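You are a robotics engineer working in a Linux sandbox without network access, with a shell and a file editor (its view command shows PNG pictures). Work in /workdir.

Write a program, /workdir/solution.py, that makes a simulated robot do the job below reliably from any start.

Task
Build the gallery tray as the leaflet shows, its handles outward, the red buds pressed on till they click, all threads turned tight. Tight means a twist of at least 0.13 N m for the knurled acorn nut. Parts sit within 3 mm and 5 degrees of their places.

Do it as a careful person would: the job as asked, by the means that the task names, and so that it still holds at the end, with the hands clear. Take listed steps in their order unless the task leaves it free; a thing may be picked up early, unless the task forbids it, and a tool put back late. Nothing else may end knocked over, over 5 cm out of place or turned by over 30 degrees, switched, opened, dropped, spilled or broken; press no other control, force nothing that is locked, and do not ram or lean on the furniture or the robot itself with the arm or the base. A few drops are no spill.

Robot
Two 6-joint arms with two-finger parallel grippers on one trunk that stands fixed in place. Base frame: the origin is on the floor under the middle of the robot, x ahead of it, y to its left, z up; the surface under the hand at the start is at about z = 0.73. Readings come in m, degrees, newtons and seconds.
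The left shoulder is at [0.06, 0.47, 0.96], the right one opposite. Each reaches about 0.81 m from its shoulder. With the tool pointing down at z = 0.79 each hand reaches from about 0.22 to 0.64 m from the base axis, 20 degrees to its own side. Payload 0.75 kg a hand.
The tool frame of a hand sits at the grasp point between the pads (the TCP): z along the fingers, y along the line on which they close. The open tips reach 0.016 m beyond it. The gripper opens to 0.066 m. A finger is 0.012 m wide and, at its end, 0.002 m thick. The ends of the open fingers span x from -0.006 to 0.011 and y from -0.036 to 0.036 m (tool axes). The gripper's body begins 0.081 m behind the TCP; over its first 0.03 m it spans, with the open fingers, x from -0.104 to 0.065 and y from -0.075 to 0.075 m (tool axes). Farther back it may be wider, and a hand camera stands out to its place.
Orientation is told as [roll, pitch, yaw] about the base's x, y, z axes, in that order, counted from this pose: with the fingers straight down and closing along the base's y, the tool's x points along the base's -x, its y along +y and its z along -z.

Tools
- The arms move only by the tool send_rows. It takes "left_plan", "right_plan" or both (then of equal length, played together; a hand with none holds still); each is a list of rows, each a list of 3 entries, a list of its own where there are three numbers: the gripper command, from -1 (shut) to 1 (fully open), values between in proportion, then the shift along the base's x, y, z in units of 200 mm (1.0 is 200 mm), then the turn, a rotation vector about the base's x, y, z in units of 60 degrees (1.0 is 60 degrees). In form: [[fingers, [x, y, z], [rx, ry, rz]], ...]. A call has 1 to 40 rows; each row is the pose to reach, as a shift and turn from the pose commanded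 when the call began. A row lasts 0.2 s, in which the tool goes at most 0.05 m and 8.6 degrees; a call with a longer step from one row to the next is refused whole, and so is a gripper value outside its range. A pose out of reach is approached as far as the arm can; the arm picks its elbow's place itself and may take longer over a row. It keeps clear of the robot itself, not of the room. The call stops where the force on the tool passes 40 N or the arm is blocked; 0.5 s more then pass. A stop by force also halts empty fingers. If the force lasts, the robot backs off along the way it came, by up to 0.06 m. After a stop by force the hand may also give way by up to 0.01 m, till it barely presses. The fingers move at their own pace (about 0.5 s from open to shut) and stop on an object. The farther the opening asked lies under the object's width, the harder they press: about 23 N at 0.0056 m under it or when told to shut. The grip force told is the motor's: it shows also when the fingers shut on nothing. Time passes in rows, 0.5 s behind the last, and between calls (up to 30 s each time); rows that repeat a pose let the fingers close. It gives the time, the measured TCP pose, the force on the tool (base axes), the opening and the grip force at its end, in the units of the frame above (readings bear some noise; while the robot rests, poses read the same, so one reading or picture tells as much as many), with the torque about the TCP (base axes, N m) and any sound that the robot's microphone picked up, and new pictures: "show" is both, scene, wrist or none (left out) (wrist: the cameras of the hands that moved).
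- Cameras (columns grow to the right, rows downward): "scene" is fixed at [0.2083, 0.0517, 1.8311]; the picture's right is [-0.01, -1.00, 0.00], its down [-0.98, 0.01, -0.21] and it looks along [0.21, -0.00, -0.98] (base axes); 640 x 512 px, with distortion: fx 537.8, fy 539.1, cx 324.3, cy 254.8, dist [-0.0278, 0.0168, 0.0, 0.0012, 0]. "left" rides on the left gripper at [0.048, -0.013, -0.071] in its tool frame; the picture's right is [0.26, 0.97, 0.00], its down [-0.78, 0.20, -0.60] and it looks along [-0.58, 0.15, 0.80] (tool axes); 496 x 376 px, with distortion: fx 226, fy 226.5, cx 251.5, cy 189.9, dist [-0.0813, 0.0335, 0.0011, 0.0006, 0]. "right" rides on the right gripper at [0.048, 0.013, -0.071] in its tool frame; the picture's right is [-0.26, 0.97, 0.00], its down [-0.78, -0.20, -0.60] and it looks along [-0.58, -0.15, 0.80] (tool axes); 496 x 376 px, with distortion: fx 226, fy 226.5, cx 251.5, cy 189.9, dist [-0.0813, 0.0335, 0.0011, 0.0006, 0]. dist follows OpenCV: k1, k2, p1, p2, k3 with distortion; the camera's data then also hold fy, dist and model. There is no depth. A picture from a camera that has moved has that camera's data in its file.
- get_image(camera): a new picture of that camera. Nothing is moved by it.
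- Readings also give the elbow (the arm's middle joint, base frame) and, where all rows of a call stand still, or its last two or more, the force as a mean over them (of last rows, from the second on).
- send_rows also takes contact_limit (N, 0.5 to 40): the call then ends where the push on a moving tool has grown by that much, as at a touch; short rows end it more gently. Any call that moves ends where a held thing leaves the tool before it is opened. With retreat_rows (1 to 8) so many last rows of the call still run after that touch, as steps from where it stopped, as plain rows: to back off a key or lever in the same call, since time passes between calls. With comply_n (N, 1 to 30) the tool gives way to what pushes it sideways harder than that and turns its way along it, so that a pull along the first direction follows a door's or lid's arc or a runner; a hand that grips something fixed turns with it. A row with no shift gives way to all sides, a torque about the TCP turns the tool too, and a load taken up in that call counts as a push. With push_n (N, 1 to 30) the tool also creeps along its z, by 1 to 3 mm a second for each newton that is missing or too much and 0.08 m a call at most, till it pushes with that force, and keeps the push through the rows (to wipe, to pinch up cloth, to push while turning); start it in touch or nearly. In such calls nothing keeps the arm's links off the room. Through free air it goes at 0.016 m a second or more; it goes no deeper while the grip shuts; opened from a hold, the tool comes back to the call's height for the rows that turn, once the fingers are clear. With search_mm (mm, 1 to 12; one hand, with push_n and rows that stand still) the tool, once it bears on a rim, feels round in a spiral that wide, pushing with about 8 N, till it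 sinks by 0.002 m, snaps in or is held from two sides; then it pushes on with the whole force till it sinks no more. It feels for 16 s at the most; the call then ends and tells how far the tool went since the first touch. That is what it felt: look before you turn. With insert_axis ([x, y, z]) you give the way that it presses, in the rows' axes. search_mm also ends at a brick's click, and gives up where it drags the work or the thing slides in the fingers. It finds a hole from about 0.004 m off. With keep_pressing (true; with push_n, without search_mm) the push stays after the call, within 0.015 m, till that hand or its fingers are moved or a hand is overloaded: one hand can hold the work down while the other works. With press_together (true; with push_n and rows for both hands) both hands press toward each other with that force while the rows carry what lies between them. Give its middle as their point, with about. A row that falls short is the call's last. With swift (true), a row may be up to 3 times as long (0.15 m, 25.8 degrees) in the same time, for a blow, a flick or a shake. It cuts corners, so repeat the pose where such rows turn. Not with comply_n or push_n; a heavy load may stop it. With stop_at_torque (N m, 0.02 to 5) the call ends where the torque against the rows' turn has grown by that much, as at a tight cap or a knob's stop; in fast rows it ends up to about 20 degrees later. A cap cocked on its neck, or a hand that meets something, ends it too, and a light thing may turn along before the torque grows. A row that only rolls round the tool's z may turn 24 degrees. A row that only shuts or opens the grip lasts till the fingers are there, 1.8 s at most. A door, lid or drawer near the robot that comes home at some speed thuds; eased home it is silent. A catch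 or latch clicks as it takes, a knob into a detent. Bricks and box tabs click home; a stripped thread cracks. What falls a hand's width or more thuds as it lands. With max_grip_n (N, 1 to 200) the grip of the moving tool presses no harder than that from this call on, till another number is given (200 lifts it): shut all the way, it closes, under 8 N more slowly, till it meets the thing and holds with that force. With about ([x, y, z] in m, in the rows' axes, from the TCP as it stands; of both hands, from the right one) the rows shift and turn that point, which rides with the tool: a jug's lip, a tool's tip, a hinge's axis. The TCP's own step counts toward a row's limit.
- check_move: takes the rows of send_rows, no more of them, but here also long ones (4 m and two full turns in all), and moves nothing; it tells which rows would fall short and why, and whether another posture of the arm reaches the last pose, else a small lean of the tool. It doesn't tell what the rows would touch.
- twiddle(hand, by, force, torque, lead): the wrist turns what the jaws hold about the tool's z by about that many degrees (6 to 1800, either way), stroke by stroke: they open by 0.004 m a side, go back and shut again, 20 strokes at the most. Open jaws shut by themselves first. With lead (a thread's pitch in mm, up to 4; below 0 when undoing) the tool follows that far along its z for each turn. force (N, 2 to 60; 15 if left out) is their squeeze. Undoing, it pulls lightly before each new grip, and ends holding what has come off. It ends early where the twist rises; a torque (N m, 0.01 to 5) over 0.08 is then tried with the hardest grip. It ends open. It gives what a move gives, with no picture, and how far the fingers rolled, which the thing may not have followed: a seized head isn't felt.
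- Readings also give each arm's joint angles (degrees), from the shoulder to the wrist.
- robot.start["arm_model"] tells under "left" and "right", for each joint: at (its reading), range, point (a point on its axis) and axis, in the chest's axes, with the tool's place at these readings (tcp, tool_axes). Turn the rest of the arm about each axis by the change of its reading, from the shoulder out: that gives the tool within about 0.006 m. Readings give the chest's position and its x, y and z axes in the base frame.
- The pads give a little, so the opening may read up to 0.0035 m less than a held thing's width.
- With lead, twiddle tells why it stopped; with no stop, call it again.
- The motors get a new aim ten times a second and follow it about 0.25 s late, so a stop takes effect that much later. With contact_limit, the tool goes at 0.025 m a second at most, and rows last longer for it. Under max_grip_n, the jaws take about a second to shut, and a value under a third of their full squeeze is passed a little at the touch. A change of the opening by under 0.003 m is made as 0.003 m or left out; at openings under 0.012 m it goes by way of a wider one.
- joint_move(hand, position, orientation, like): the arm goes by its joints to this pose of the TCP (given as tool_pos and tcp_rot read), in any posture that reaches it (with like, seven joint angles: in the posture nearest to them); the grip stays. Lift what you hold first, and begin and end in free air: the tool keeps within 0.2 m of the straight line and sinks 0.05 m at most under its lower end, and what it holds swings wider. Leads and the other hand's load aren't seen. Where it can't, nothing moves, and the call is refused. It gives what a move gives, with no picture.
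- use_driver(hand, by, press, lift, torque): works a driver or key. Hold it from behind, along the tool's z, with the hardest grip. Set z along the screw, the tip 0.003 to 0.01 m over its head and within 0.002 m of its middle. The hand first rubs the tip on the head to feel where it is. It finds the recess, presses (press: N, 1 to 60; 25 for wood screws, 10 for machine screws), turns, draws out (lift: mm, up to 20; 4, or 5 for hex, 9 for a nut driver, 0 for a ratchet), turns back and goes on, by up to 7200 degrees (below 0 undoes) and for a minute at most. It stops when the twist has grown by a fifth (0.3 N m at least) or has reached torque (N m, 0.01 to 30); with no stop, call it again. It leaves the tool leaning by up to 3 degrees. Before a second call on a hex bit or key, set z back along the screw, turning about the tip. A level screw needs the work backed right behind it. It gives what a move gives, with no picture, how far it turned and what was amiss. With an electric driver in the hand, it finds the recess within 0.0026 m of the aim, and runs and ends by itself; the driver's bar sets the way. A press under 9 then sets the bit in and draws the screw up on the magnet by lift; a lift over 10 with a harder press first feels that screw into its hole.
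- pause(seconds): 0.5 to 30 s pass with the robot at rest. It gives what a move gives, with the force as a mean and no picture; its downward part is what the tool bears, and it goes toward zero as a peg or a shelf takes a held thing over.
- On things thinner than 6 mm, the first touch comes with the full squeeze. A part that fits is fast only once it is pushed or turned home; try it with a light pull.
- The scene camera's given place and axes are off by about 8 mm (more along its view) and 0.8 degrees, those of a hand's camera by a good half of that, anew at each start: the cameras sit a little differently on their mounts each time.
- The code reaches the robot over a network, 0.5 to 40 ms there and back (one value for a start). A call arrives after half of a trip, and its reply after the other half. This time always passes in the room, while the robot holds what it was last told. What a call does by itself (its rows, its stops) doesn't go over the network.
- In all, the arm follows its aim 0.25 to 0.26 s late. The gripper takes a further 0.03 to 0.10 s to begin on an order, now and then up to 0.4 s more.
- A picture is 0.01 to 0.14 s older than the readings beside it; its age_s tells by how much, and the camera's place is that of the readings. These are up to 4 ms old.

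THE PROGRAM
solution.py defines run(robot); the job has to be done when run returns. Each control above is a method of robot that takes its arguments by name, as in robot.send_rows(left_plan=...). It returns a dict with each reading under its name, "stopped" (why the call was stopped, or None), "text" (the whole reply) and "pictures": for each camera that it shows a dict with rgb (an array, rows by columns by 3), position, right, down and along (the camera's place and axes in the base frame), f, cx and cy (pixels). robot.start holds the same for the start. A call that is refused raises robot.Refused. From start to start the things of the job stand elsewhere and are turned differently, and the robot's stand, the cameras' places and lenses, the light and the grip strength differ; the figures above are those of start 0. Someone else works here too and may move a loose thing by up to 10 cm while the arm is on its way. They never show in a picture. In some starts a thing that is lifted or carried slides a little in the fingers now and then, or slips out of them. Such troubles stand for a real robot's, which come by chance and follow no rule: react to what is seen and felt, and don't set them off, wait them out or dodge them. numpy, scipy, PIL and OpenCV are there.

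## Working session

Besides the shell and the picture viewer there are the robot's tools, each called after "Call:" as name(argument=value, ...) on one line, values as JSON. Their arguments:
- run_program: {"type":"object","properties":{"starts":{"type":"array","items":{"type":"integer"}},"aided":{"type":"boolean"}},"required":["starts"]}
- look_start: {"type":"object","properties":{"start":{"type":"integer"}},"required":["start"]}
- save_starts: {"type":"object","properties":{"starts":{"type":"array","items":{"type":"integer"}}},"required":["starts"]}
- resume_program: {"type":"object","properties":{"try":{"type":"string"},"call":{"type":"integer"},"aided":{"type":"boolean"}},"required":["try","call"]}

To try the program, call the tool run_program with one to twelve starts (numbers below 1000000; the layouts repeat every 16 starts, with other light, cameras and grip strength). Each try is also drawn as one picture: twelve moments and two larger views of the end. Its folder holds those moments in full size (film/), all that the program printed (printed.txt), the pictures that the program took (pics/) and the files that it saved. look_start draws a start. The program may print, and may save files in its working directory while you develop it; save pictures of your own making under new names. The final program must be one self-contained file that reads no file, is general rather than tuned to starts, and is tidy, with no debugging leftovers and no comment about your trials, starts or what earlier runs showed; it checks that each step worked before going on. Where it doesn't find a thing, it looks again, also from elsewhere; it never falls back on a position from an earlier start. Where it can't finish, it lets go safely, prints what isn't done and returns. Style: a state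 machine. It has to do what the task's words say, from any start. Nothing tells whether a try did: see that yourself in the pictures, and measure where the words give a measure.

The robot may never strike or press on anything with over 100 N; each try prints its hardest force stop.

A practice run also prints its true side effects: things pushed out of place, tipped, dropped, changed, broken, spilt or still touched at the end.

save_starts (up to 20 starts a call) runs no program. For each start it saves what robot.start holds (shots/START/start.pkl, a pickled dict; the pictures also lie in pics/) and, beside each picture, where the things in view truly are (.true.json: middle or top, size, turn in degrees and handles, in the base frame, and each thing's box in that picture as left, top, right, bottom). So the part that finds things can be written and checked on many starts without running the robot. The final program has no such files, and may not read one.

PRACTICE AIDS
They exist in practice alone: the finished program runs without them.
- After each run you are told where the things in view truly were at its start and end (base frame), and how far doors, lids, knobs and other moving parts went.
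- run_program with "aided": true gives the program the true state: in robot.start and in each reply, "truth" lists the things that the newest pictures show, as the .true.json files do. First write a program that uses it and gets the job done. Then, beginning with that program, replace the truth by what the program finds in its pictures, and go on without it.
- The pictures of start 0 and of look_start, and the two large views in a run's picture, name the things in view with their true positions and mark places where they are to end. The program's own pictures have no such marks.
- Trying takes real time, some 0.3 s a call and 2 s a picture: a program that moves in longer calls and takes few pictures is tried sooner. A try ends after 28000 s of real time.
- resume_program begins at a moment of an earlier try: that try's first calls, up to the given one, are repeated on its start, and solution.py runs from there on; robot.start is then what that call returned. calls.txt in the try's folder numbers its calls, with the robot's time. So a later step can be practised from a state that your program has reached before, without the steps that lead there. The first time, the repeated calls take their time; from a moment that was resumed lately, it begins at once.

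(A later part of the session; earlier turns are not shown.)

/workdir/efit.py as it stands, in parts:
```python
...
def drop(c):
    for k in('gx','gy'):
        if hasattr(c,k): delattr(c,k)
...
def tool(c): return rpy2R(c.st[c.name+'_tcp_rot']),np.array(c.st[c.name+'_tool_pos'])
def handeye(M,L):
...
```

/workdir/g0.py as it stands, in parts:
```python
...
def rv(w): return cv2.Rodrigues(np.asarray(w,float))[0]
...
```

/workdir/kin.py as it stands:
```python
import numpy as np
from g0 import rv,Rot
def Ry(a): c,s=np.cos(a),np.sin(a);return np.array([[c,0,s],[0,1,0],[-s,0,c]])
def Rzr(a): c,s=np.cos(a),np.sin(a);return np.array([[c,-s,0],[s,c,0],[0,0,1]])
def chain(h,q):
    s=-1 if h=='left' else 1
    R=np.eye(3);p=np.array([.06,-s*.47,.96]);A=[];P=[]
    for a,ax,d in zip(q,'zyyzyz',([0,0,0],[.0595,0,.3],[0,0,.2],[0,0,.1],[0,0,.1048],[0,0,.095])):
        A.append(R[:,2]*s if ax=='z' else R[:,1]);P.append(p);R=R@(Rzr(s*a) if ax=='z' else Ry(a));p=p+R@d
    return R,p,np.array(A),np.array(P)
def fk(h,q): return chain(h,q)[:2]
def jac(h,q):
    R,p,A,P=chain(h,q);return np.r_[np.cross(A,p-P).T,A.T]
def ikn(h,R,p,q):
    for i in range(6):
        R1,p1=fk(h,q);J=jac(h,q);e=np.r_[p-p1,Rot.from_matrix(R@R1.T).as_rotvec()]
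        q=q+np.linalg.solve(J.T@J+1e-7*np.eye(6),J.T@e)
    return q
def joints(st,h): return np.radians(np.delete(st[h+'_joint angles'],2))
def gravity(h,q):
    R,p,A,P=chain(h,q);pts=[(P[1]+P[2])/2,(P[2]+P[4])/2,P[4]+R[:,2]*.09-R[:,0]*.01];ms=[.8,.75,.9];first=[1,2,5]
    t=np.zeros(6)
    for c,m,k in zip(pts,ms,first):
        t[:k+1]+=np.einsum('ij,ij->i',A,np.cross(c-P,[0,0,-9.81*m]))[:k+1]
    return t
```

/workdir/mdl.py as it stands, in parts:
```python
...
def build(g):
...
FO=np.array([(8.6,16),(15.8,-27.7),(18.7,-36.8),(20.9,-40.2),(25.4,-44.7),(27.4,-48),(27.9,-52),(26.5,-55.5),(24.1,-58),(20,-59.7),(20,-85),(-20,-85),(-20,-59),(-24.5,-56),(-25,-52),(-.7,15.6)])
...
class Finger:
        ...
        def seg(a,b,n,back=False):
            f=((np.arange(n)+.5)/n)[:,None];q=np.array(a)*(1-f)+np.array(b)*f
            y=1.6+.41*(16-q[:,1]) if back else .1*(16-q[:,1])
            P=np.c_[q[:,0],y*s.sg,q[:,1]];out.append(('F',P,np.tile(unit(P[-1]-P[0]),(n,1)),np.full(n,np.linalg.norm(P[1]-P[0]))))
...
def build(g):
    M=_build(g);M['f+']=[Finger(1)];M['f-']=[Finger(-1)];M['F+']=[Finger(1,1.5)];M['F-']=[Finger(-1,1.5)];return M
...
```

```bash
cd /workdir && cat mdl.py efit.py
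```

```text
"""dev models: parametric, mm in spec, metres outside"""
import numpy as np, cv2
from g0 import *
MM=1e-3
def unit(v): return v/np.maximum(np.linalg.norm(v,axis=-1,keepdims=True),1e-12)
def rrect_sdf(p,a,b,r):
    qx=np.abs(p[...,0])-(a-r);qy=np.abs(p[...,1])-(b-r)
    return np.hypot(np.maximum(qx,0),np.maximum(qy,0))+np.minimum(np.maximum(qx,qy),0)-r
def rrect_pts(a,b,r,z,n):
    nx,ny,na=n;P=[];T=[];D=[]
    for k,(cx,cy) in enumerate(((1,1),(-1,1),(-1,-1),(1,-1))):
        t=(k+(np.arange(na)+.5)/na)*np.pi/2
        P.append(np.c_[cx*(a-r)+r*np.cos(t),cy*(b-r)+r*np.sin(t)]);T.append(np.c_[-np.sin(t),np.cos(t)]);D.append(np.full(na,r*np.pi/2/na))
        m=nx if k%2==0 else ny
        if m==0: continue
        s=1-2*(np.arange(m)+.5)/m
        if k%2==0: P.append(np.c_[cx*(a-r)*s,np.full(m,cy*b)]);T.append(np.tile([-cx,0],(m,1)));D.append(np.full(m,2*(a-r)/m))
        else: P.append(np.c_[np.full(m,cx*a),cy*(b-r)*s]);T.append(np.tile([0,-cy],(m,1)));D.append(np.full(m,2*(b-r)/m))
    P=np.concatenate(P);T=np.concatenate(T)
    return np.c_[P,np.full(len(P),z)],np.c_[T,np.zeros(len(P))],np.concatenate(D)
def circ(x,y,z,r,n=20):
    t=(np.arange(n)+.5)*2*np.pi/n
    return np.c_[x+r*np.cos(t),y+r*np.sin(t),np.full(n,z)],np.c_[-np.sin(t),np.cos(t),0*t],np.full(n,2*np.pi*r/n)
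class Slab:
    def __init__(s,tag,outer,z0,z1,inner=None,holes=(),n=(60,40,5),cls=(0,0),hcls=None,noedge=()):
        s.tag,s.outer,s.inner,s.holes,s.z0,s.z1,s.n,s.cls,s.hcls=tag,outer,inner,holes,z0,z1,n,cls,hcls
        s.lo=np.array([-outer[0],-outer[1],z0]);s.hi=np.array([outer[0],outer[1],z1]);s.noedge=noedge;s.steps=max(6,int((z1-z0)*2.2))
    def side(s,p):
        d=rrect_sdf(p,*s.outer)
        if s.inner: d=np.maximum(d,-rrect_sdf(p,*s.inner))
        for x,y,r in s.holes: d=np.maximum(d,r-np.hypot(p[...,0]-x,p[...,1]-y))
        return d
    def sdf(s,p): return np.maximum(s.side(p),np.maximum(s.z0-p[...,2],p[...,2]-s.z1))
    def curves(s,eye):
        out=[]
        for nm,z in (('t',s.z1),('b',s.z0)):
            out.append((s.tag+'o'+nm,*rrect_pts(*s.outer,z,s.n)))
            if s.inner: out.append((s.tag+'i'+nm,*rrect_pts(*s.inner,z,s.n)))
            for x,y,r in s.holes: out.append((s.tag+'h'+nm,*circ(x,y,z,r,14)))
        return [o for o in out if o[0][len(s.tag):] not in s.noedge]
class Lathe:
    def __init__(s,tag,prof,rings=(),at=(0,0),bore=None,cls=(0,0),ns=4):
        s.tag,s.prof,s.rings,s.at,s.bore,s.cls,s.ns=tag,np.array(prof,float),rings,np.array([*at,0.]),bore,cls,ns
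        r=s.prof[:,0].max();s.z0,s.z1=s.prof[0,1],s.prof[-1,1];s.lo=s.at+[-r,-r,s.z0];s.hi=s.at+[r,r,s.z1];s.steps=28
    def side(s,p):
        r=np.hypot(p[...,0]-s.at[0],p[...,1]-s.at[1]);d=r-np.interp(p[...,2],s.prof[:,1],s.prof[:,0])
        if s.bore: d=np.maximum(d,np.minimum(s.bore[0]-r,s.bore[1]-p[...,2]))
        return d
    def sdf(s,p): return np.maximum(s.side(p),np.maximum(s.z0-p[...,2],p[...,2]-s.z1))
    def curves(s,eye):
        out=[(s.tag+'r%d'%i,*circ(*s.at[:2],z,r,28 if r>5 else 14)) for i,(r,z) in enumerate(s.rings)]
        e=eye-s.at;rho=np.hypot(e[0],e[1]);ph=np.arctan2(e[1],e[0])
        a=s.prof[:-1];b=s.prof[1:];f=(np.arange(s.ns)+.5)/s.ns
        q=(a[:,None]+(b-a)[:,None]*f[None,:,None]).reshape(-1,2);d=np.repeat(b-a,s.ns,0);L=np.hypot(*d.T)
        nr,nz=d[:,1]/L,-d[:,0]/L
        c=(q[:,0]-nz/np.maximum(nr,1e-6)*(e[2]-q[:,1]))/rho
        ok=np.abs(c)<0.98
        for sg in (1,-1):
            t=ph+sg*np.arccos(c.clip(-1,1))
            P=np.c_[q[:,0]*np.cos(t),q[:,0]*np.sin(t),q[:,1]]+s.at
            N=np.c_[nr*np.cos(t),nr*np.sin(t),nz]
            out.append((s.tag+'s',P,unit(np.cross(N,P-eye)),L/s.ns*ok))
        return out
class Tube:
    def __init__(s,tag,path,rad,cls):
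        s.tag,s.path,s.rad,s.cls=tag,path,rad,(cls,cls);s.lo=path.min(0)-rad.max();s.hi=path.max(0)+rad.max();s.steps=40;s.z0=-99;s.z1=99
    def sdf(s,p):
        d=np.full(p.shape[:-1],1e3,p.dtype)
        for a,b,r in zip(s.path[:-1],s.path[1:],(s.rad[1:]+s.rad[:-1])/2):
            v=b-a;t=(((p-a)@v)/(v@v)).clip(0,1);d=np.minimum(d,np.linalg.norm(p-a-t[...,None]*v,axis=-1)-r)
        return d
    side=sdf
    def curves(s,eye):
        m=(s.path[1:]+s.path[:-1])/2;v=np.diff(s.path,axis=0);N=unit(np.cross(v,m-eye));r=((s.rad[1:]+s.rad[:-1])/2)[:,None]
        return [(s.tag+'s',m+sg*N*r,unit(v),np.linalg.norm(v,axis=1)) for sg in (1,-1)]
CL=dict(other=0,finger=1,mat=2,frame=3,frame_s=4,stud=5,plate=6,rim=7,rail=8,rail_s=9,handle=10,handle_s=11,bal=12,bal_e=13,ros=14,ros_e=15,nut=16,nut_e=17,bud=18,bud_e=19,dome=20)
G=dict(sx=111.,sy=45.,my=71.,
 fa=120.,fb=80.,fr=10.,fia=102.,fib=62.,fir=3.,fz0=12.,fz1=20.,ftx=108.,fty=68.,ftr=7.,
 st_r=2.5,st_R=3.0,st_z=66.,ms_r=2.5,ms_z=74.,
 pa=132.5,pb=92.5,pr=5.,pw=2.5,pz=3.,ph=3.3,
 ra=124.,rb=79.,rr=10.,ria=98.,rib=62.,rir=3.,rh=3.3,
 ha=9.,hb=54.,hr=8.9,hz=4.,hh=3.3,lx0=1.,ly=24.,lx=35.,lz=24.,lr=3.3,lr2=5.,
 b_f=3.,b_nr=6.2,b_nz=5.,b_r1=7.6,b_r2=8.2,b_r3=7.6,b_nr2=6.2,b_h=3.6,o_h=3.6,
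 n_r=9.4,n_z=15.,n_z2=16.,n_dr=6.,n_d1=5.3,n_d2=3.4,n_h=3.,
 u_r0=7.5,u_r1=8.5,u_r2=7.8,u_r3=5.5,u_r4=2.5,u_z=21.,u_h=3.,
 ma=435.,mb=165.,mw=4.)
G.update(sx=112.,sy=45.,my=72.,fr=12.,fia=104.,fib=64.,fir=5.,fz0=14.,fz1=22.,ftx=109.,fty=69.,ftr=9.,st_r=2.5,st_R=2.9,st_z=66.5,ms_r=2.5,ms_z=75.5,
 pr=5.,pw=2.,pz=2.,ph=3.5,rr=10.,ria=104.,rib=65.,rir=5.,rh=3.4,ha=9.3,hb=54.3,hr=8.,hz=8.,hh=3.3,lx0=4.,ly=24.,lx=31.,lz=20.,lr=3.,lr2=4.5,
 b_h=3.6,o_h=3.6,u_r0=7.6,u_r1=8.,u_r2=7.2,u_r3=5.,u_r4=2.5,u_z=20.,ma=438.,mb=164.,mw=4.)
def studs(g): return [(g['sx'],g['sy']),(-g['sx'],g['sy']),(-g['sx'],-g['sy']),(g['sx'],-g['sy']),(0,g['my']),(0,-g['my'])]
def build(g):
    S=studs(g);M={}
    M['frame']=[Slab('f',(g['fa'],g['fb'],g['fr']),g['fz0'],g['fz1'],(g['fia'],g['fib'],g['fir']),cls=(3,4))]
    for k,p in enumerate(S):
        if k<4: M['frame'].append(Lathe('st',[(g['st_r'],g['fz1']),(g['st_r'],(g['fz1']+g['st_z'])/2),(g['st_r'],g['st_z']-.3),(g['st_R'],g['st_z']),(g['st_R'],76.8),(2.,78)],rings=[(2.,78)],at=p,cls=(5,5)))
        else: M['frame'].append(Lathe('ms',[(g['ms_r'],g['fz1']),(g['ms_r'],45),(g['ms_r'],g['ms_z']-1.2),(1.5,g['ms_z'])],rings=[(1.5,g['ms_z'])],at=p,cls=(5,5)))
    for sx in (1,-1):
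        for sy in (1,-1):
            r=g['ftr'];M['frame'].append(Lathe('ft',[(r*.5,0),(r*.87,3),(r,6),(r*.87,9),(r*.6,g['fz0'])],at=(sx*g['ftx'],sy*g['fty']),cls=(4,4),ns=2))
    M['plate']=[Slab('p',(g['pa']-1,g['pb']-1,g['pr']),0,g['pz'],holes=[(*p,g['ph']) for p in S],cls=(6,6),noedge=('ot','ob')),
                Slab('w',(g['pa'],g['pb'],g['pr']),0,14,(g['pa']-g['pw'],g['pb']-g['pw'],max(g['pr']-g['pw'],.5)),cls=(7,7),noedge=('ib',))]
    M['rail']=[Slab('r',(g['ra'],g['rb'],g['rr']),0,8,(g['ria'],g['rib'],g['rir']),[(*p,g['rh']) for p in S],cls=(8,9))]
    t=np.linspace(0,np.pi,21)
    path=np.c_[g['lx0']+g['lx']*np.sin(t),g['ly']*np.cos(t),g['hz']+g['lz']*np.sin(t)]
    M['handle']=[Slab('h',(g['ha'],g['hb'],g['hr']),0,g['hz'],holes=[(0,g['sy'],g['hh']),(0,-g['sy'],g['hh'])],n=(0,30,6),cls=(10,11)),
                 Tube('l',path,g['lr']+(g['lr2']-g['lr'])*np.sin(t)**4,11)]
    f=g['b_f']
    M['baluster']=[Lathe('b',[(8.5,0),(8.5,f),(g['b_nr'],g['b_nz']),(g['b_r1'],10),(g['b_r2'],15),(g['b_r3'],20),(g['b_nr2'],30-g['b_nz']),(8.5,30-f),(8.5,30)],
                   rings=[(8.5,0),(8.5,30),(g['b_h'],0),(g['b_h'],30),(8.5,f),(8.5,30-f)],bore=(g['b_h'],99),cls=(13,12))]
    M['rosette']=[Lathe('o',[(12,0),(12,8)],rings=[(12,0),(12,8),(g['o_h'],0),(g['o_h'],8)],bore=(g['o_h'],99),cls=(15,14))]
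    M['nut']=[Lathe('n',[(g['n_r'],0),(g['n_r'],g['n_z']/2),(g['n_r'],g['n_z']),(g['n_dr'],g['n_z2']),(g['n_d1'],20),(g['n_d2'],22.6),(.3,24)],rings=[(g['n_r'],0),(g['n_r'],g['n_z']),(g['n_h'],0)],bore=(g['n_h'],12),cls=(17,16))]
    z=g['u_z']
    M['bud']=[Lathe('u',[(g['u_r0'],0),(g['u_r1'],.3*z),(g['u_r2'],.55*z),(g['u_r3'],.8*z),(g['u_r4'],.94*z),(.3,z)],rings=[(g['u_r0'],0),(g['u_h'],0)],bore=(g['u_h'],12),cls=(19,18))]
    M['mat']=[Slab('m',(g['ma'],g['mb'],.5),-10,0,n=(160,60,1),cls=(2,0)),Slab('mi',(g['ma']-g['mw'],g['mb']-g['mw'],.5),-1,0,n=(160,60,1),cls=(2,2),noedge=('ob',))]
    return M
class Body:
    def __init__(s,kind,p,R): s.kind,s.p,s.R=kind,np.array(p,float),R;s.p0=s.p.copy();s.R0=R.copy()
    def local(s,P): return (P-s.p)@s.R/MM
    def world(s,q): return s.p+q@s.R.T*MM
NAMES={'enamel bud':('bud',(0,0,10)),'cast foot frame':('frame',(0,0,39)),'chased oblong plate':('plate',(0,0,7)),'gallery rail':('rail',(0,0,4)),'scroll handle':('handle',(15.2,0,16.4)),'baluster':('baluster',(0,0,15)),'rosette':('rosette',(0,0,4)),'knurled acorn nut':('nut',(0,0,12))}
def span(sol,o,d):
    with np.errstate(divide='ignore',invalid='ignore'):
        a=(sol.lo-o)/d;b=(sol.hi-o)/d
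    return np.minimum(a,b).max(-1),np.maximum(a,b).min(-1)
def hidden(M,bodies,eye,P):
    hid=np.zeros(len(P),bool)
    for b in bodies:
        o=b.local(eye);d=b.local(P)-o;L=np.linalg.norm(d,axis=1);d=d/L[:,None]
        for sol in M[b.kind]:
            t0,t1=span(sol,o,d);t1=np.minimum(t1,L-.3);t0=np.maximum(t0,0)
            k=np.flatnonzero((t1>t0)&~hid)
            if len(k):
                t=t0[k,None]+(t1-t0)[k,None]*(np.arange(sol.steps)+.5)/sol.steps
                hid[k]=(sol.sdf(o+t[...,None]*d[k,None])<-.12).any(1)
    return hid
def samples(M,b,eye):
    C=sum([s.curves(b.local(eye)) for s in M[b.kind]],[])
    return b.world(np.concatenate([c[1] for c in C])),np.concatenate([c[2] for c in C])@b.R.T,np.concatenate([c[3] for c in C])*MM,np.concatenate([[c[0]]*len(c[1]) for c in C])
FO=np.array([(8.6,16),(15.8,-27.7),(18.7,-36.8),(20.9,-40.2),(25.4,-44.7),(27.4,-48),(27.9,-52),(26.5,-55.5),(24.1,-58),(20,-59.7),(20,-85),(-20,-85),(-20,-59),(-24.5,-56),(-25,-52),(-.7,15.6)])
FI=np.array([(2.5,-2.5),(7.1,-23.4),(11.4,-44),(19.6,-53),(19.5,-55.4),(17.6,-56.2),(-16.9,-55.8)])
_m=np.zeros((1200,800),'u1');cv2.fillPoly(_m,[np.round((FO+[40,95])*10).astype('i4')],1);cv2.fillPoly(_m,[np.round((FI+[40,95])*10).astype('i4')],0)
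FSD=(cv2.distanceTransform(1-_m,2,5)-cv2.distanceTransform(_m,2,5))/10
class Finger:
    """finger at +y*sg, origin at half the opening"""
    def __init__(s,sg,grow=0.):
        s.sg=sg;s.grow=grow;s.tag='F';s.cls=(1,1);s.lo=np.array([-27,-1 if sg>0 else -36,-85.]);s.hi=np.array([30,36 if sg>0 else 1,17.]);s.steps=70;s.z0=-99;s.z1=99
    def sdf(s,p):
        y=p[...,1]*s.sg;z=p[...,2];inner=y-.1*(16-z)
        d=FSD[((z+95)*10).astype(int).clip(0,1199),((p[...,0]+40)*10).astype(int).clip(0,799)]
        g=s.grow*np.clip((16-z)/50,0.1,1)
        return np.maximum(np.maximum(d-g*np.clip(inner/8+(z<-35),0.15,1),-inner-g*.5*(z<-35)),y-np.minimum(1.6+.41*(16-z),31)-g*2)
    side=sdf
    def curves(s,eye):
        out=[]
        def seg(a,b,n,back=False):
            f=((np.arange(n)+.5)/n)[:,None];q=np.array(a)*(1-f)+np.array(b)*f
            y=1.6+.41*(16-q[:,1]) if back else .1*(16-q[:,1])
            P=np.c_[q[:,0],y*s.sg,q[:,1]];out.append(('F',P,np.tile(unit(P[-1]-P[0]),(n,1)),np.full(n,np.linalg.norm(P[1]-P[0]))))
        seg(FO[-1],FO[-1]+(FO[-2]-FO[-1])*.8,40);seg(FO[0],FO[-1],6);seg(FO[0],FO[0]+(FO[1]-FO[0])*.8,30,True)
        return out
_build=build
def build(g):
    M=_build(g);M['f+']=[Finger(1)];M['f-']=[Finger(-1)];M['F+']=[Finger(1,1.5)];M['F-']=[Finger(-1,1.5)];return M
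def nominal(h):
    s=1 if h=='left' else -1
    r=unit(np.array([.2558*s,.9667,0]));a=np.array([-.5768,.1526*s,.8025]);a=unit(a-r*(a@r))
    return np.c_[r,np.cross(a,r),a],np.array([.048,-.0127*s,-.0711])
def fingers(c,big=False):
    Rt=c.R@c.he[0].T;pt=c.c-Rt@c.he[1];w=c.st[c.name+'_opening']/2
    return [Body(('F' if big else 'f')+k,pt+Rt[:,1]*w*s,Rt) for k,s in(('+',1),('-',-1))]
from mdl import *
def prep(c):
    if hasattr(c,'gx'): return
    im=cv2.GaussianBlur(c.rgb.astype('f4')/255*.8,(0,0),.7)
    im=np.dstack([im.mean(2),1.5*(im[...,0]-im[...,1]),1.2*(im[...,1]-im[...,2])])
    c.gx=cv2.Scharr(im,-1,1,0)/32;c.gy=cv2.Scharr(im,-1,0,1)/32
def drop(c):
    for k in('gx','gy'):
        if hasattr(c,k): delattr(c,k)
def edge_at(c,uv,n):
    u=uv[...,0].astype('f4');v=uv[...,1].astype('f4')
    g=cv2.remap(c.gx,u,v,cv2.INTER_LINEAR)*n[...,:1]+cv2.remap(c.gy,u,v,cv2.INTER_LINEAR)*n[...,1:]
    return np.sqrt((g*g).sum(-1))
def visible(M,c,b,occ,gap=3.):
    P,T,D,tag=samples(M,b,c.c);Q=(P-c.c)@c.R;uv=c.pc(Q);t=(c.proj(P+T*1e-4)-uv)/1e-4;s=np.linalg.norm(t,axis=1)+1e-9
    H,W=c.rgb.shape[:2]
    ok=(Q[:,2]>.02)&(Q[:,2]<.6)&(np.hypot(Q[:,0],Q[:,1])<1.6*Q[:,2])&(uv[:,0]>2)&(uv[:,0]<W-3)&(uv[:,1]>2)&(uv[:,1]<H-3)&(D>0)
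    cum=np.floor(np.cumsum(np.minimum(s*D/gap,1)*ok));ok&=np.diff(np.r_[0,cum])>0
    k=np.flatnonzero(ok);k=k[~hidden(M,occ,c.c,P[k])]
    n=np.c_[t[k,1],-t[k,0]]/s[k,None]
    return k,P[k],n,tag[k]
def match(c,P,n,L):
    uv=c.proj(P);o=np.arange(-L-1,L+1.01,.5)
    e=edge_at(c,uv[:,None]+o[None,:,None]*n[:,None],n[:,None])
    pk=(e[:,1:-1]>=e[:,:-2])&(e[:,1:-1]>e[:,2:])&(e[:,1:-1]>.008)
    sc=pk*np.minimum(e[:,1:-1],.05)**.7*np.exp(-.5*(o[1:-1]/(L*.6))**2)
    j=sc.argmax(1)+1;i=np.arange(len(P));a,b,d=e[i,j-1],e[i,j],e[i,j+1]
    off=o[j]+.25*(a-d)/np.minimum(a-2*b+d,-1e-9)
    ok=sc.max(1)>0
    return np.where(ok,off,0),ok*np.minimum(b/.03,1)
def grad(c,P,n):
    uv=c.proj(P);return np.stack([((c.proj(P+e*1e-5)-uv)*n).sum(1)/1e-5 for e in np.eye(3)],1)
def gather(M,c,bodies,occ,gap=3.):
    V=[visible(M,c,b,occ,gap) for b in bodies]
    return np.concatenate([v[1] for v in V]),np.concatenate([v[2] for v in V]),np.concatenate([np.full(len(v[0]),i) for i,v in enumerate(V)]),V
def fit_cam(M,c,bodies,occ,Ls=(4,3,2,1.5),sp=.008,sr=.1):
    prep(c);c1,R1=c.c.copy(),c.R.copy()
    for it,L in enumerate(Ls):
        if it in(0,2): P,n,_,_=gather(M,c,bodies,occ(c))
        if len(P)<10: return 0,0
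        off,w=match(c,P,n,L);g=grad(c,P,n);J=-np.c_[g,np.cross(P-c.c,g)];x=np.zeros(6)
        pr=np.r_[[1/sp]*3,[1/sr]*3];x0=np.r_[c1-c.c,Rot.from_matrix(R1@c.R.T).as_rotvec()]
        for k in range(4):
            r=off-J@x;ww=w/(1+(r/(L*.3))**2)
            x=np.linalg.solve(J.T@(J*ww[:,None])+np.diag(pr**2),J.T@(ww*off)+pr**2*x0)
        c.c=c.c+x[:3];c.R=rv(x[3:])@c.R
    r=off-J@x;inl=(w>0)&(np.abs(r)<.7)
    c.H=(J[inl].T@J[inl])
    return inl.mean(),inl.sum()
def coarse(M,c,bodies,occ,rng=5.,top=3):
    prep(c);P,n,_,_=gather(M,c,bodies,occ,5.)
    if len(P)<10: return []
    a=np.radians(np.arange(-rng,rng+.01,.5));W=np.stack(np.meshgrid(a,a,a[::2],indexing='ij'),-1);sh=W.shape[:3]
    Rs=Rot.from_rotvec(W.reshape(-1,3)).as_matrix().astype('f4');k=np.linspace(0,len(P)-1,min(len(P),260)).astype(int)
    Q=((P[k]-c.c)@c.R).astype('f4');uv=c.pc(np.einsum('nj,kji->kni',Q,Rs))
    ang=np.round(np.arctan2(n[k,1],n[k,0])/np.pi*8).astype(int)%8
    E=np.stack([cv2.GaussianBlur(cv2.dilate(np.minimum(np.sqrt(((c.gx*np.cos(t)+c.gy*np.sin(t))**2).sum(-1)),.05).astype('f4'),np.ones((2,2))),(0,0),1.) for t in np.arange(8)*np.pi/8])
    H,Wd=E.shape[1:];sc=E[ang[None],uv[...,1].round().astype(int).clip(0,H-1),uv[...,0].round().astype(int).clip(0,Wd-1)].mean(1).reshape(sh)
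    from scipy.ndimage import maximum_filter
    i=np.flatnonzero((sc==maximum_filter(sc,3)).ravel());i=i[np.argsort(-sc.ravel()[i])[:top]]
    return [c.R@Rs[j].astype(float) for j in i]
def draw(M,c,bodies,occ,s=2):
    im=cv2.resize(c.rgb[...,::-1],None,fx=s,fy=s,interpolation=cv2.INTER_CUBIC)
    P,n,_,_=gather(M,c,bodies,occ,2.)
    for u in (c.proj(P)+.5)*s-.5: cv2.circle(im,(int(u[0]*16),int(u[1]*16)),8,(255,255,0),-1,16,4)
    return im
def tool(c): return rpy2R(c.st[c.name+'_tcp_rot']),np.array(c.st[c.name+'_tool_pos'])
def handeye(M,L):
    h=L[0].name;R,p=nominal(h);import copy
    L=[copy.copy(c) for c in L if c.st[h+'_opening']>.015][::3][:8]
    def fb(c): return [Body('f'+k,[0,c.st[h+'_opening']/2*s,0],np.eye(3)) for k,s in(('+',1),('-',-1))]
    for c in L: prep(c);c.R,c.c=R,p;c.S=gather(M,c,fb(c),[],4.)[:2]
    a=np.arange(-12,12.1,1.)*MM;D=np.stack(np.meshgrid(a,a,a),-1).reshape(-1,3)
    sc=0
    for c in L[:4]:
        P,n=c.S;sc=sc+np.minimum(edge_at(c,c.proj(P[None]-D[:,None]),n[None]),.06).sum(1)
    p1=p+D[sc.argmax()];R1=R
    for Lw in(3,3,2,2,1.5,1.5):
        A=np.diag(np.r_[[1/.005]*3,[1/.004]*3]**2)*10;b=A@np.r_[p-p1,Rot.from_matrix(R@R1.T).as_rotvec()];rs=[]
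        for c in L:
            c.R,c.c=R1,p1;P,n=gather(M,c,fb(c),[],4.)[:2];off,w=match(c,P,n,Lw);w=w/(1+(off/(.4*Lw))**2);g=grad(c,P,n);J=-np.c_[g,np.cross(P-c.c,g)]
            A+=J.T@(J*w[:,None]);b+=J.T@(w*off);rs+=list(off[w>0])
        x=np.linalg.solve(A,b);p1=p1+x[:3];R1=rv(x[3:])@R1
    print(h,'he',((p1-p)*1000).round(1),np.degrees(Rot.from_matrix(R1@R.T).as_rotvec()).round(2),np.median(np.abs(rs)).round(2))
    return R1,p1
def truth_bodies(c):
    B=[]
    for t in c.truth:
        if t['name'] not in NAMES: continue
        k,off=NAMES[t['name']];R=Rz(t['yaw'])
        if t['tilt']>1 and k!='frame': continue
        if t['tilt']>1:
            d=np.radians(t['tilt']);R=rv([0,d,0])@R
        B.append(Body(k,np.array(t['centre'])-R@np.array(off)*MM,R))
    return B
```

```bash
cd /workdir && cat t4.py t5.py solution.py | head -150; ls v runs
```

```text
from efit import *
import sys,time,glob,os
M=build(G)
OFF={4:(0,.05),2:(0,.05),5:(0,.05),12:(0,.05),7:(.05,0),13:(0,.1)}
def matbody(P):
    t=[t for t in P[0].truth if 'rail' in t['name']] or [t for c in P for t in c.truth if 'rail' in t['name']]
    t=t[0];R=Rz(t['yaw']+90)
    return Body('mat',np.r_[(np.array(t['centre'])+R@[-.066,.297,0])[:2],.74],Rz(t['yaw']))
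if __name__=='__main__':
 for run in sys.argv[1:]:
  P=[c for c in pics(run) if c.name!='scene'];mat=matbody(P);t=time.time()
  for h in('left','right'):
    L=[c for c in P if c.name==h];he=handeye(M,L);Rn,pn=nominal(h)
    for c in L:
        c.he=he;Rt=c.R@Rn.T;pt=c.c-Rt@pn;c.Rt0,c.pt0=Rt,pt;c.R=Rt@he[0];c.c=pt+Rt@he[1];c.mat=mat
        B=truth_bodies(c)+[mat];occ=lambda c:B+fingers(c,True);best=(-1,)
        c1=c.c.copy();R1=c.R.copy()
        for R in coarse(M,c,B,occ(c),6.):
            c.R=R;c.c=c1.copy();q=fit_cam(M,c,B,occ,(5,4,3,2,1.5))
            if q[0]>best[0]: best=(q[0],q[1],c.R,c.c)
        c.q=best[:2] if best[0]>0 else (0,0)
        if best[0]>0: c.R,c.c=best[2:]
        drop(c)
  print(run,time.time()-t,np.percentile([c.q[0] for c in P],[5,25,50,75]).round(2),flush=True)
  pickle.dump(P,open(f'v/{run}.pkl','wb'))
from efit import *
import glob,copy
F=dict(xn=8.6,zn=16.,xf=-.7,zf=15.6,sn=.165,sf=.359,tilt=.1,gap=0.,b0=1.6,bs=.41)
def fpts(F,w):
    P=[];T=[]
    for sg in(1,-1):
        def seg(a,b,n,back=False):
            f=((np.arange(n)+.5)/n)[:,None];q=np.array(a)*(1-f)+np.array(b)*f
            y=F['b0']+F['bs']*(16-q[:,1]) if back else F['gap']+F['tilt']*(16-q[:,1])
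            p=np.c_[q[:,0],(y+w*500)*sg,q[:,1]]*MM;P.append(p);T.append(np.tile(unit(p[-1]-p[0]),(n,1)))
        n=(F['xn'],F['zn']);f=(F['xf'],F['zf'])
        seg(f,(f[0]-50*F['sf'],f[1]-50),30);seg(np.array(n)*.85+np.array(f)*.15,np.array(n)*.15+np.array(f)*.85,10);seg(n,(n[0]+25*F['sn'],n[1]-25),20,True)
    return np.concatenate(P),np.concatenate(T)
sets=[]
for f in sorted(glob.glob('v/00*.pkl'))[1:]:
    P=pickle.load(open(f,'rb'))
    for h in('left','right'):
        L=[c for c in P if c.name==h and c.st[h+'_opening']>.015];L=L[::2][:12];sets.append([h,*L[0].he,L])
        for c in L: prep(c);c.rgb=None;c.gx=c.gx[90:330].astype('f2');c.gy=c.gy[90:330].astype('f2')
keys=list(F);nk=len(keys);N=nk+6*len(sets)
for Lw in(3,3,2,2,1.5,1.5,1.2):
    A=np.zeros((N,N));b=np.zeros(N);A[:nk,:nk]=np.eye(nk)*.01;res=[]
    for i,(h,R,p,L) in enumerate(sets):
        Rn,pn=nominal(h);k=nk+6*i+np.arange(6);pr=np.r_[[1/.004]*3,[1/.006]*3]**2*4;A[k,k]+=pr;b[k]+=pr*np.r_[pn-p,Rot.from_matrix(Rn@R.T).as_rotvec()]
        for c0 in L:
            c=copy.copy(c0);c.gx=c.gx.astype('f4');c.gy=c.gy.astype('f4');c.pp=c.pp-[0,90];c.R,c.c=R,p;w=c.st[h+'_opening'];P,T=fpts(F,w);t=unit(c.proj(P+T*1e-4)-c.proj(P));n=np.c_[t[:,1],-t[:,0]]
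            off,ww=match(c,P,n,Lw);res.append(np.where(ww>0,off,np.nan));ww=ww/(1+(off/(.3*Lw))**2);g=grad(c,P,n)
            J=np.c_[np.array([((fpts({**F,q:F[q]+1e-3},w)[0]-P)*g).sum(1)/1e-3 for q in keys]).T,-g,-np.cross(P-c.c,g)];cols=np.r_[np.arange(nk),k]
            A[np.ix_(cols,cols)]+=J.T@(J*ww[:,None]);b[cols]+=J.T@(ww*off)
    x=np.linalg.solve(A,b)
    for i,q in enumerate(keys): F[q]+=x[i]
    for i,s in enumerate(sets): d=x[nk+6*i:][:6];s[2]=s[2]+d[:3];s[1]=rv(d[3:])@s[1]
    print({k:round(float(v),3) for k,v in F.items()},np.nanmedian(np.abs(res)).round(3))
print(np.nanmedian(res,0)[::3].round(2))
D=np.array([np.r_[(s[2]-nominal(s[0])[1])*1000,np.degrees(Rot.from_matrix(s[1]@nominal(s[0])[0].T).as_rotvec())] for s in sets]);print(D[::2].mean(0).round(2),D[1::2].mean(0).round(2),D.std(0).round(2))
import numpy as np, pickle, time, os
from scipy.spatial.transform import Rotation as Rot
R0=np.diag([-1.,1,-1])
def rpy2R(r): return Rot.from_euler('xyz',r,degrees=True).as_matrix()@R0
def R2rpy(R): return Rot.from_matrix(R@R0.T).as_euler('xyz',degrees=True)
class Bot:
    def __init__(s,robot):
        s.r=robot; s.last=robot.start; s.g={'left':1.,'right':1.}; s.log=[]
    def pose(s,h): return np.array(s.last[h+'_tool_pos']),rpy2R(s.last[h+'_tcp_rot'])
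    def rows(s,h,rows,**k):
        t=time.time()
        s.last=s.r.send_rows(**{h+'_plan':rows},**k)
        s.log.append(('rows',h,rows,k,{a:b for a,b in s.last.items() if a!='pictures'}))
        if s.last['stopped']: print('STOP',s.last['stopped'])
        return s.last
    def rel(s,h,d,w=(0,0,0),g=None,step=0.04,hold=0,**k):
        if g is not None: s.g[h]=g
        d=np.array(d,float);w=np.array(w,float)
        n=int(max(1,np.ceil(np.linalg.norm(d)/step),np.ceil(np.degrees(np.linalg.norm(w))/8)))
        rows=[[s.g[h],list(d*i/n/0.2),list(np.degrees(w)*i/n/60)] for i in range(1,n+1)]
        rows+= [rows[-1]]*hold
        return s.rows(h,rows,**k)
    def goto(s,h,p,rpy,it=2,**k):
        R=rpy2R(rpy) if np.ndim(rpy)==1 else rpy
        for i in range(it):
            p0,Ra=s.pose(h)
            s.rel(h,np.array(p)-p0,Rot.from_matrix(R@Ra.T).as_rotvec(),**k)
            p0,Ra=s.pose(h)
            print(h,'goto',i,np.round((p0-p)*1000,1),np.round(np.degrees(Rot.from_matrix(Ra@R.T).as_rotvec()),1),s.last[h+'_force'],s.last['t'])
    def pic(s,c,tag=''):
        r=s.r.get_image(camera=c)
        s.log.append(('pic',c,tag,r,{a:b for a,b in s.last.items() if a!='pictures'}))
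        return r
    def save(s,n='log.pkl'): pickle.dump(s.log,open(n,'wb'))
def run(robot):
    b=Bot(robot)
    seed=int(os.getcwd().split('start')[-1]); rng=np.random.default_rng(seed)
    def things():
        return [t for t in b.truth if t['name']]
    b.truth=robot.start['truth']
    known={}
    def note(r):
        for t in r.get('truth',[]): known[(t['name'],round(t['centre'][0],2),round(t['centre'][1],2))]=t
    note(robot.start)
    def go(h,p,R):
        for k in range(3):
            p0,Ra=b.pose(h)
            w=Rot.from_matrix(R@Ra.T).as_rotvec()
            b.rel(h,np.array(p)-p0,w,hold=1)
            if np.linalg.norm(b.pose(h)[0]-p)<0.012: break
    for h,sg in (('left',1),('right',-1)):
        o='right' if h=='left' else 'left'
        go(o,[0.25,-sg*0.50,1.0],rpy2R([0,0,0]))
        if h=='left': note(b.pic('scene'))
        lastyaw=0
        for y in (0.0,0.15,0.30,0.45):
            go(h,[0.33,sg*y,0.97],rpy2R([0,8,0])); note(b.pic(h,'survey'))
        ts=[t for t in known.values() if sg*t['centre'][1]>(-0.03 if t['centre'][0]<0.45 else -0.10)]
        ts+= [t for t in ts if 'frame' in t['name'] or 'rail' in t['name'] or 'plate' in t['name']]
        ts+= [t for t in ts if 'frame' in t['name']]
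        rng.shuffle(ts)
        for t in ts[:14]:
            c=np.array(t['centre']); big=t['size'][0]>0.1
            for rep in range(2):
                yaw=-sg*25+rng.uniform(-75,75)
                tilt=rng.normal(0,9,2).clip(-20,20)
                R=Rot.from_euler('z',yaw,degrees=True).as_matrix()@rpy2R([tilt[0],tilt[1],0])
                p=c.copy(); p[2]=rng.uniform(0.86,0.97) if big else rng.uniform(0.80,0.85)
                p[:2]+=rng.normal(0,0.04 if big else 0.012,2)-(0.05 if big else 0.01)*np.array([np.cos(np.radians(yaw)),np.sin(np.radians(yaw))])
                p[0]=min(p[0],0.54)
                if p[0]>0.39 and -0.15<p[1]<0.33: p[2]=max(p[2],0.86)
                p0=b.pose(h)[0]
                if np.linalg.norm(p0[:2]-p[:2])>0.06:
                    if p0[2]<0.87: b.rel(h,[0,0,0.88-p0[2]])
                    go(h,[p[0],p[1],max(p[2],0.88)],R)
                b.g[h]=float(rng.choice([1,1,0.4,0,-0.4,-1]))
                go(h,p,R); note(b.pic(h))
        b.g[h]=1.; b.rel(h,[0,0,0.1])
    b.save()
runs:
002_start1
003_start0
004_start16
004_start17
004_start18
004_start19
005_start20
005_start21
005_start22
005_start23
005_start24
005_start25
005_start26
005_start27
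005_start28
005_start29
005_start30
005_start31

v:
003_start0.pkl
004_start16.pkl
004_start17.pkl
004_start18.pkl
004_start19.pkl
005_start20.pkl
005_start21.pkl
005_start22.pkl
005_start23.pkl
005_start24.pkl
005_start25.pkl
005_start26.pkl
005_start27.pkl
005_start28.pkl
005_start29.pkl
005_start30.pkl
005_start31.pkl
a.png
b.png
ba.pkl
c.png
t4a.txt
t4b.txt
```

```bash
cd /workdir && python - <<'E'
s=open('mdl.py').read()
s=s.replace("FO=np.array([(8.6,16),(15.8,-27.7),","FO=np.array([(9.1,16.16),(17.0,-25.),")
s=s.replace("(-25,-52),(-.7,15.6)])","(-25.5,-52),(-.72,16.23)])")
s=s.replace("np.minimum(1.6+.41*(16-z),31)","np.minimum(2.09+.435*(16-z),31)").replace("y=1.6+.41*(16-q[:,1]) if back","y=2.09+.435*(16-q[:,1]) if back")
s=s.replace("seg(FO[0],FO[0]+(FO[1]-FO[0])*.8,30,True)","seg(FO[0],FO[0]+np.array([5.,-25]),20,True)")
open('mdl.py','w').write(s)
E
cat > t6.py <<'E'
from efit import *
import kin,glob
M=build(G);out={}
for f in sorted(glob.glob('v/00*.pkl')):
    P=pickle.load(open(f,'rb'))
    for h in('left','right'):
        L=[c for c in P if c.name==h];he=handeye(M,L);D=[]
        for i,c in enumerate(L):
            c.he=he
            R,p=tool(c);q=kin.ikn(h,R,p,kin.joints(c.st,h))
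            if hasattr(c,'H'): D.append(dict(i=i,q=q,R=c.R,c=c.c,H=c.H,inl=c.q,force=c.st[h+'_force'],t=c.st['t'],Rr=R,pr=p,q0=kin.joints(c.st,h)))
            drop(c)
        out[f[2:-4],h]=(he,D)
    pickle.dump(P,open(f,'wb'))
pickle.dump(out,open('v/arm.pkl','wb'))
E
time python t6.py | head -12
```

```text
left he [ 3.8 -1.1  4.6] [-0.25  0.1   0.19] 0.19
right he [-3.2  2.8  0.4] [-0.07  0.04  0.07] 0.15
left he [-1.6 -4.2 -0.5] [-0.11  0.07  0.14] 0.12
right he [-3.2  0.4  0.1] [ 0.07 -0.03  0.13] 0.13
left he [-3.6  5.   7.3] [-0.2   0.02 -0.2 ] 0.2
right he [ 3.4  2.6 -1.7] [-0.26  0.05  0.22] 0.19
left he [-2.7 -0.8  3.7] [-0.01  0.04  0.26] 0.12
right he [ 1.3  1.3 -2. ] [ 0.18 -0.01 -0.  ] 0.16
left he [-2.6 -3.3  2.5] [-0.12 -0.04 -0.16] 0.15
right he [ 0.9 -1.3 -4.1] [-0.04  0.08  0.15] 0.12
left he [-2.4  1.7  3.4] [-0.18  0.04  0.09] 0.14
right he [ 3.8  0.8 -3.4] [-0.21  0.09  0.33] 0.25
real	0m26.555s
user	0m24.049s
sys	0m3.862s
```

```bash
cd /workdir && cat > t7.py <<'E'
from efit import *
import kin
from scipy.optimize import least_squares
A=pickle.load(open('v/arm.pkl','rb'))
np.set_printoptions(linewidth=200,suppress=True,precision=2)
mode=__import__('sys').argv[1]
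allp=[];allr=[]
for (run,h),(he,D) in A.items():
    for a,b in zip(D[:-1],D[1:]): b['dq']=b['q']-a['q']
    D[0]['dq']=np.zeros(6)
    D=[d for d in D if d['inl'][0]>.55 and d['inl'][1]>60]
    if len(D)<12: continue
    for d in D:
        d['tau']=kin.gravity(h,d['q']);C=np.linalg.inv(d['H']+np.diag([1e4]*3+[1e2]*3))*1.0+np.diag([.0005**2]*3+[.002**2]*3);d['W']=np.linalg.cholesky(np.linalg.inv(C)).T
    def pred(x,d):
        q=d['q']+x[:6]+x[6:12]*d['tau']
        if 'b' in mode: q=q+x[18:24]*np.sign(d['dq'])
        if 's' in mode: q=q+x[18:24]*np.tanh(d['tau']/.05)
        R,p=kin.fk(h,q);return R@rv(x[15:18])@he[0],p+R@(he[1]+x[12:15])+x[24:27]
    def err(x,d):
        R,c=pred(x,d);return np.r_[d['c']-c,Rot.from_matrix(d['R']@R.T).as_rotvec()]
    sg=np.r_[[.04]*6,.01,.01,.01,.05,.05,.01,[.001]*3,[.003]*3,[.01]*6,[.003]*3]
    def f(x): return np.r_[np.concatenate([d['W']@err(x,d) for d in D]),x/sg]
    s=least_squares(f,np.zeros(27),loss='soft_l1',max_nfev=12,x_scale=sg);x=s.x
    E=np.array([err(x,d) for d in D]);E0=np.array([err(x*0,d) for d in D])
    print(run[4:],h[0],len(D),'off',np.degrees(x[:6]).round(1),'k',np.degrees(x[7:11]).round(2),'b',np.degrees(x[18:24]).round(1),'base',(x[24:]*1e3).round(1),'| res',(np.median(abs(E[:,:3]),0)*1e3).round(1),np.degrees(np.median(abs(E[:,3:]),0)).round(2))
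    allp.append(x);allr.append(E)
X=np.array(allp);print(np.degrees(X.mean(0)));print(np.degrees(X.std(0)));E=np.concatenate(allr);print(np.median(abs(E),0)*np.r_[[1e3]*3,[57.3]*3])
E
time python t7.py b
```

```text
start16 l 22 off [ 1.4 -0.3 -0.3 -4.2 -1.1 -2.4] k [0.02 0.05 0.16 0.13] b [-0.   0.1 -0.   0.1 -0.1 -0. ] base [-4.8 -2.6 -2.6] | res [0.5 0.8 0.7] [0.2  0.23 0.05]
start16 r 26 off [-0.2 -0.1 -0.2  0.5  0.9 -0.2] k [ 0.    0.02 -0.15  0.74] b [-0.  -0.  -0.  -0.   0.1  0. ] base [ 1.4 -0.1 -1.2] | res [0.3 0.6 0.5] [0.09 0.1  0.06]
start17 l 26 off [-0.5 -0.7  0.4  1.9 -0.7  1.1] k [ 0.02 -0.   -0.1  -0.58] b [ 0.  0. -0.  0.  0. -0.] base [-1.1  1.2 -1.8] | res [0.2 0.4 0.2] [0.08 0.08 0.06]
start17 r 24 off [-1.3 -0.  -0.6  4.1  1.9  0.8] k [-0.02  0.12  0.64  0.3 ] b [ 0.  0. -0.  0. -0.  0.] base [ 5.7 -3.  -1.3] | res [0.4 1.2 0.5] [0.24 0.15 0.04]
start18 l 26 off [ 0.9 -0.8  1.2 -3.  -0.7  1.1] k [ 0.08 -0.21 -0.27  0.64] b [ 0.  0.  0.  0. -0.  0.] base [ 0.5 -2.5 -0.6] | res [0.4 0.4 0.9] [0.15 0.11 0.08]
start18 r 26 off [-0.4 -0.2 -0.2  1.9 -0.   1.2] k [-0.01  0.07  0.12  0.19] b [-0.1  0.   0.   0.   0.  -0. ] base [ 0.1 -1.4 -0.9] | res [0.5 0.7 0.6] [0.12 0.09 0.08]
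start19 l 24 off [ 0.8 -0.5  0.4 -2.4 -0.9 -0.3] k [ 0.06 -0.13  0.49  0.25] b [ 0. -0. -0.  0. -0. -0.] base [-2.9 -2.3 -0.9] | res [0.5 0.4 0.8] [0.11 0.13 0.08]
start19 r 26 off [-0.4 -0.9  0.1  1.7  1.3 -2.6] k [0.04 0.05 0.66 0.79] b [-0.  0.  0. -0.  0.  0.] base [ 4.5 -0.1 -4.3] | res [0.5 1.  1.2] [0.16 0.2  0.08]
start20 l 20 off [ 1.6 -0.6  0.7 -4.  -1.8 -2.1] k [ 0.03 -0.04  0.49  0.21] b [-0.   0.  -0.   0.1  0.  -0.1] base [-2.4 -1.4 -0.4] | res [0.4 0.8 0.6] [0.21 0.12 0.08]
start20 r 27 off [ 0.8 -0.2  0.5 -2.1 -1.4  0.7] k [ 0.04 -0.16  0.06  0.33] b [-0.  -0.1  0.1 -0.   0.  -0. ] base [-3.3  0.7  0.9] | res [1.6 0.9 1.6] [0.14 0.35 0.09]
start21 l 29 off [ 0.7 -0.6  0.3 -1.  -1.5 -1.6] k [0.02 0.05 0.04 0.05] b [ 0.   0.1  0.  -0.   0.  -0. ] base [-1.   0.2 -0.2] | res [0.5 0.9 0.4] [0.19 0.11 0.05]
start21 r 17 off [ 0.4  0.2  0.2 -1.1  1.9 -0.9] k [-0.03 -0.04  0.71  1.17] b [-0.  -0.  -0.1  0.  -0.1  0. ] base [7.  0.7 0.8] | res [0.4 1.1 2. ] [0.14 0.2  0.12]
start22 l 13 off [ 1.8 -0.6  0.1 -6.   0.5  0. ] k [ 0.11 -0.15  0.7   0.3 ] b [-0.   0.1  0.2  0.   0.2  0.1] base [-0.8 -4.4 -1.1] | res [1.2 0.6 1.8] [0.3  0.15 0.11]
start22 r 27 off [ 0.4  0.5 -1.1 -1.4  2.3  4.2] k [-0.01  0.06  0.17  0.55] b [-0.  -0.  -0.   0.   0.1 -0. ] base [ 2.7  1.4 -1.6] | res [0.4 0.9 0.3] [0.12 0.1  0.07]
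start23 l 28 off [ 0.1 -0.6  0.6  0.1 -1.6  1.5] k [ 0.02 -0.04 -0.07 -0.86] b [0. 0. 0. 0. 0. 0.] base [-3.3 -0.1 -0.9] | res [0.8 0.4 0.8] [0.12 0.11 0.07]
start23 r 30 off [-0.2  0.1 -0.2  1.2 -0.7  5.1] k [-0.04  0.1  -0.1   0.12] b [0.  0.  0.  0.  0.1 0.1] base [-0.1 -0.8  0.1] | res [0.4 0.5 0.7] [0.08 0.11 0.06]
start24 l 18 off [ 0.9 -0.6  0.6 -2.3 -2.   4.3] k [ 0.01 -0.03 -0.22  0.39] b [-0.   0.   0.   0.1  0.  -0. ] base [-2.9 -2.  -1. ] | res [0.6 0.5 0.5] [0.08 0.19 0.06]
start24 r 27 off [-0.2 -0.3 -1.1  0.5 -0.  -1.6] k [ 0.01  0.41 -0.04 -1.73] b [-0.  -0.  -0.1 -0.  -0.1 -0.1] base [ 1.7 -0.7  1.6] | res [0.3 1.3 0.7] [0.15 0.17 0.08]
start25 l 22 off [-0.8 -0.2  0.1  1.8 -3.3  1.2] k [-0.02  0.13  0.03  0.12] b [-0.   0.2 -0.  -0.1 -0.4 -0. ] base [-8.8 -0.2  7.3] | res [1.4 2.  2. ] [0.4  0.7  0.19]
start25 r 32 off [-0.2 -0.6  1.   1.3 -0.5 -0.1] k [ 0.03 -0.08  0.3  -0.11] b [-0. -0.  0.  0. -0.  0.] base [ 2.4 -1.7  1.5] | res [0.7 0.8 0.8] [0.12 0.19 0.16]
start26 l 22 off [ 0.5  0.7 -1.  -2.5  2.6 -4.1] k [-0.04 -0.01  0.77  1.75] b [-0.  -0.  -0.1  0.   0.1 -0. ] base [ 2.3  0.1 -0.9] | res [0.8 0.9 1. ] [0.16 0.25 0.09]
start26 r 23 off [-0.3  0.  -0.2  1.   2.2  2.4] k [-0.02 -0.08  0.21  0.4 ] b [ 0.   0.1  0.  -0.   0.1 -0.1] base [ 5.9  0.6 -0.4] | res [1.  0.9 1.3] [0.21 0.19 0.15]
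start27 l 28 off [-0.9 -1.3  1.   3.4 -0.6 -0.8] k [ 0.08 -0.04 -0.37 -0.28] b [-0. -0.  0. -0.  0. -0.] base [ 1.5  2.4 -1.9] | res [0.4 0.4 0.4] [0.11 0.1  0.07]
start27 r 27 off [-0.4 -0.  -0.2  1.7 -0.2  2.4] k [-0.04  0.08 -0.33  0.04] b [ 0.  -0.1 -0.2  0.  -0.1  0. ] base [ 0.1 -0.9 -0.8] | res [0.6 0.9 0.7] [0.11 0.17 0.07]
start28 l 24 off [-0.2 -0.3  0.2  1.   1.7 -0.5] k [ 0.02 -0.04  0.47 -0.17] b [ 0.  -0.1 -0.   0.   0.   0. ] base [ 5.8  0.8 -1.1] | res [0.5 0.5 0.9] [0.09 0.06 0.05]
start28 r 23 off [ 0.7 -0.8  0.7 -1.3 -1.8  0.8] k [ 0.03 -0.02  0.06 -0.03] b [-0. -0. -0.  0.  0.  0.] base [-2.4  0.  -0.3] | res [1.  1.2 0.9] [0.1  0.32 0.09]
start29 l 27 off [-0.9 -0.3  0.2  2.9 -1.1  0.6] k [ 0.02 -0.05  0.05 -0.14] b [-0.  0. -0. -0. -0. -0.] base [-3.7  2.1 -1. ] | res [0.4 0.5 0.4] [0.09 0.13 0.04]
start29 r 21 off [-0.6 -0.  -0.5  1.4  2.2  1.6] k [ 0.   -0.03  0.08  0.74] b [-0.  -0.1 -0.1  0.  -0.  -0. ] base [ 3.7 -1.2 -1.5] | res [0.5 0.8 0.6] [0.12 0.1  0.08]
start30 l 23 off [-0.2 -0.3  0.2  0.4 -0.2  6.3] k [0.02 0.   1.28 1.18] b [-0.  -0.   0.1 -0.   0.1  0. ] base [-0.1 -0.3 -0.3] | res [0.7 0.7 1.2] [0.2  0.24 0.09]
start30 r 17 off [ 0.9  1.4 -0.3 -3.5  2.   3.8] k [-0.02 -0.24 -0.32 -0.27] b [-0.   0.1  0.1 -0.1 -0.   0. ] base [5.8 0.9 3.4] | res [0.5 1.8 1.3] [0.25 0.22 0.12]
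start31 l 21 off [ 0.7 -1.3  1.1 -1.7 -1.   1.4] k [ 0.09 -0.12  0.08 -0.15] b [-0.   0.1  0.  -0.   0.  -0. ] base [-0.1 -1.2 -2. ] | res [0.5 0.7 0.8] [0.2  0.12 0.06]
start31 r 20 off [-0.1 -0.3 -0.3  0.9  2.  -0.7] k [ 0.02  0.1  -1.47 -0.07] b [-0.   0.1  0.1 -0.1  0.1 -0. ] base [ 8.6 -2.2 -0.8] | res [0.8 0.9 1.2] [0.17 0.18 0.08]
[ 0.15 -0.3   0.09 -0.27  0.02  0.72 -0.    0.02 -0.01  0.13  0.19  0.01 -0.02  0.01 -0.01 -0.06 -0.07 -0.   -0.01  0.01  0.    0.    0.   -0.    0.04 -0.03 -0.03]
[0.75 0.53 0.59 2.37 1.55 2.28 0.   0.04 0.12 0.47 0.62 0.08 0.04 0.04 0.05 0.2  0.18 0.01 0.02 0.06 0.06 0.04 0.09 0.03 0.22 0.09 0.11]
[0.59 0.74 0.79 0.14 0.15 0.08]
real	0m28.044s
user	0m28.141s
sys	0m0.016s
```

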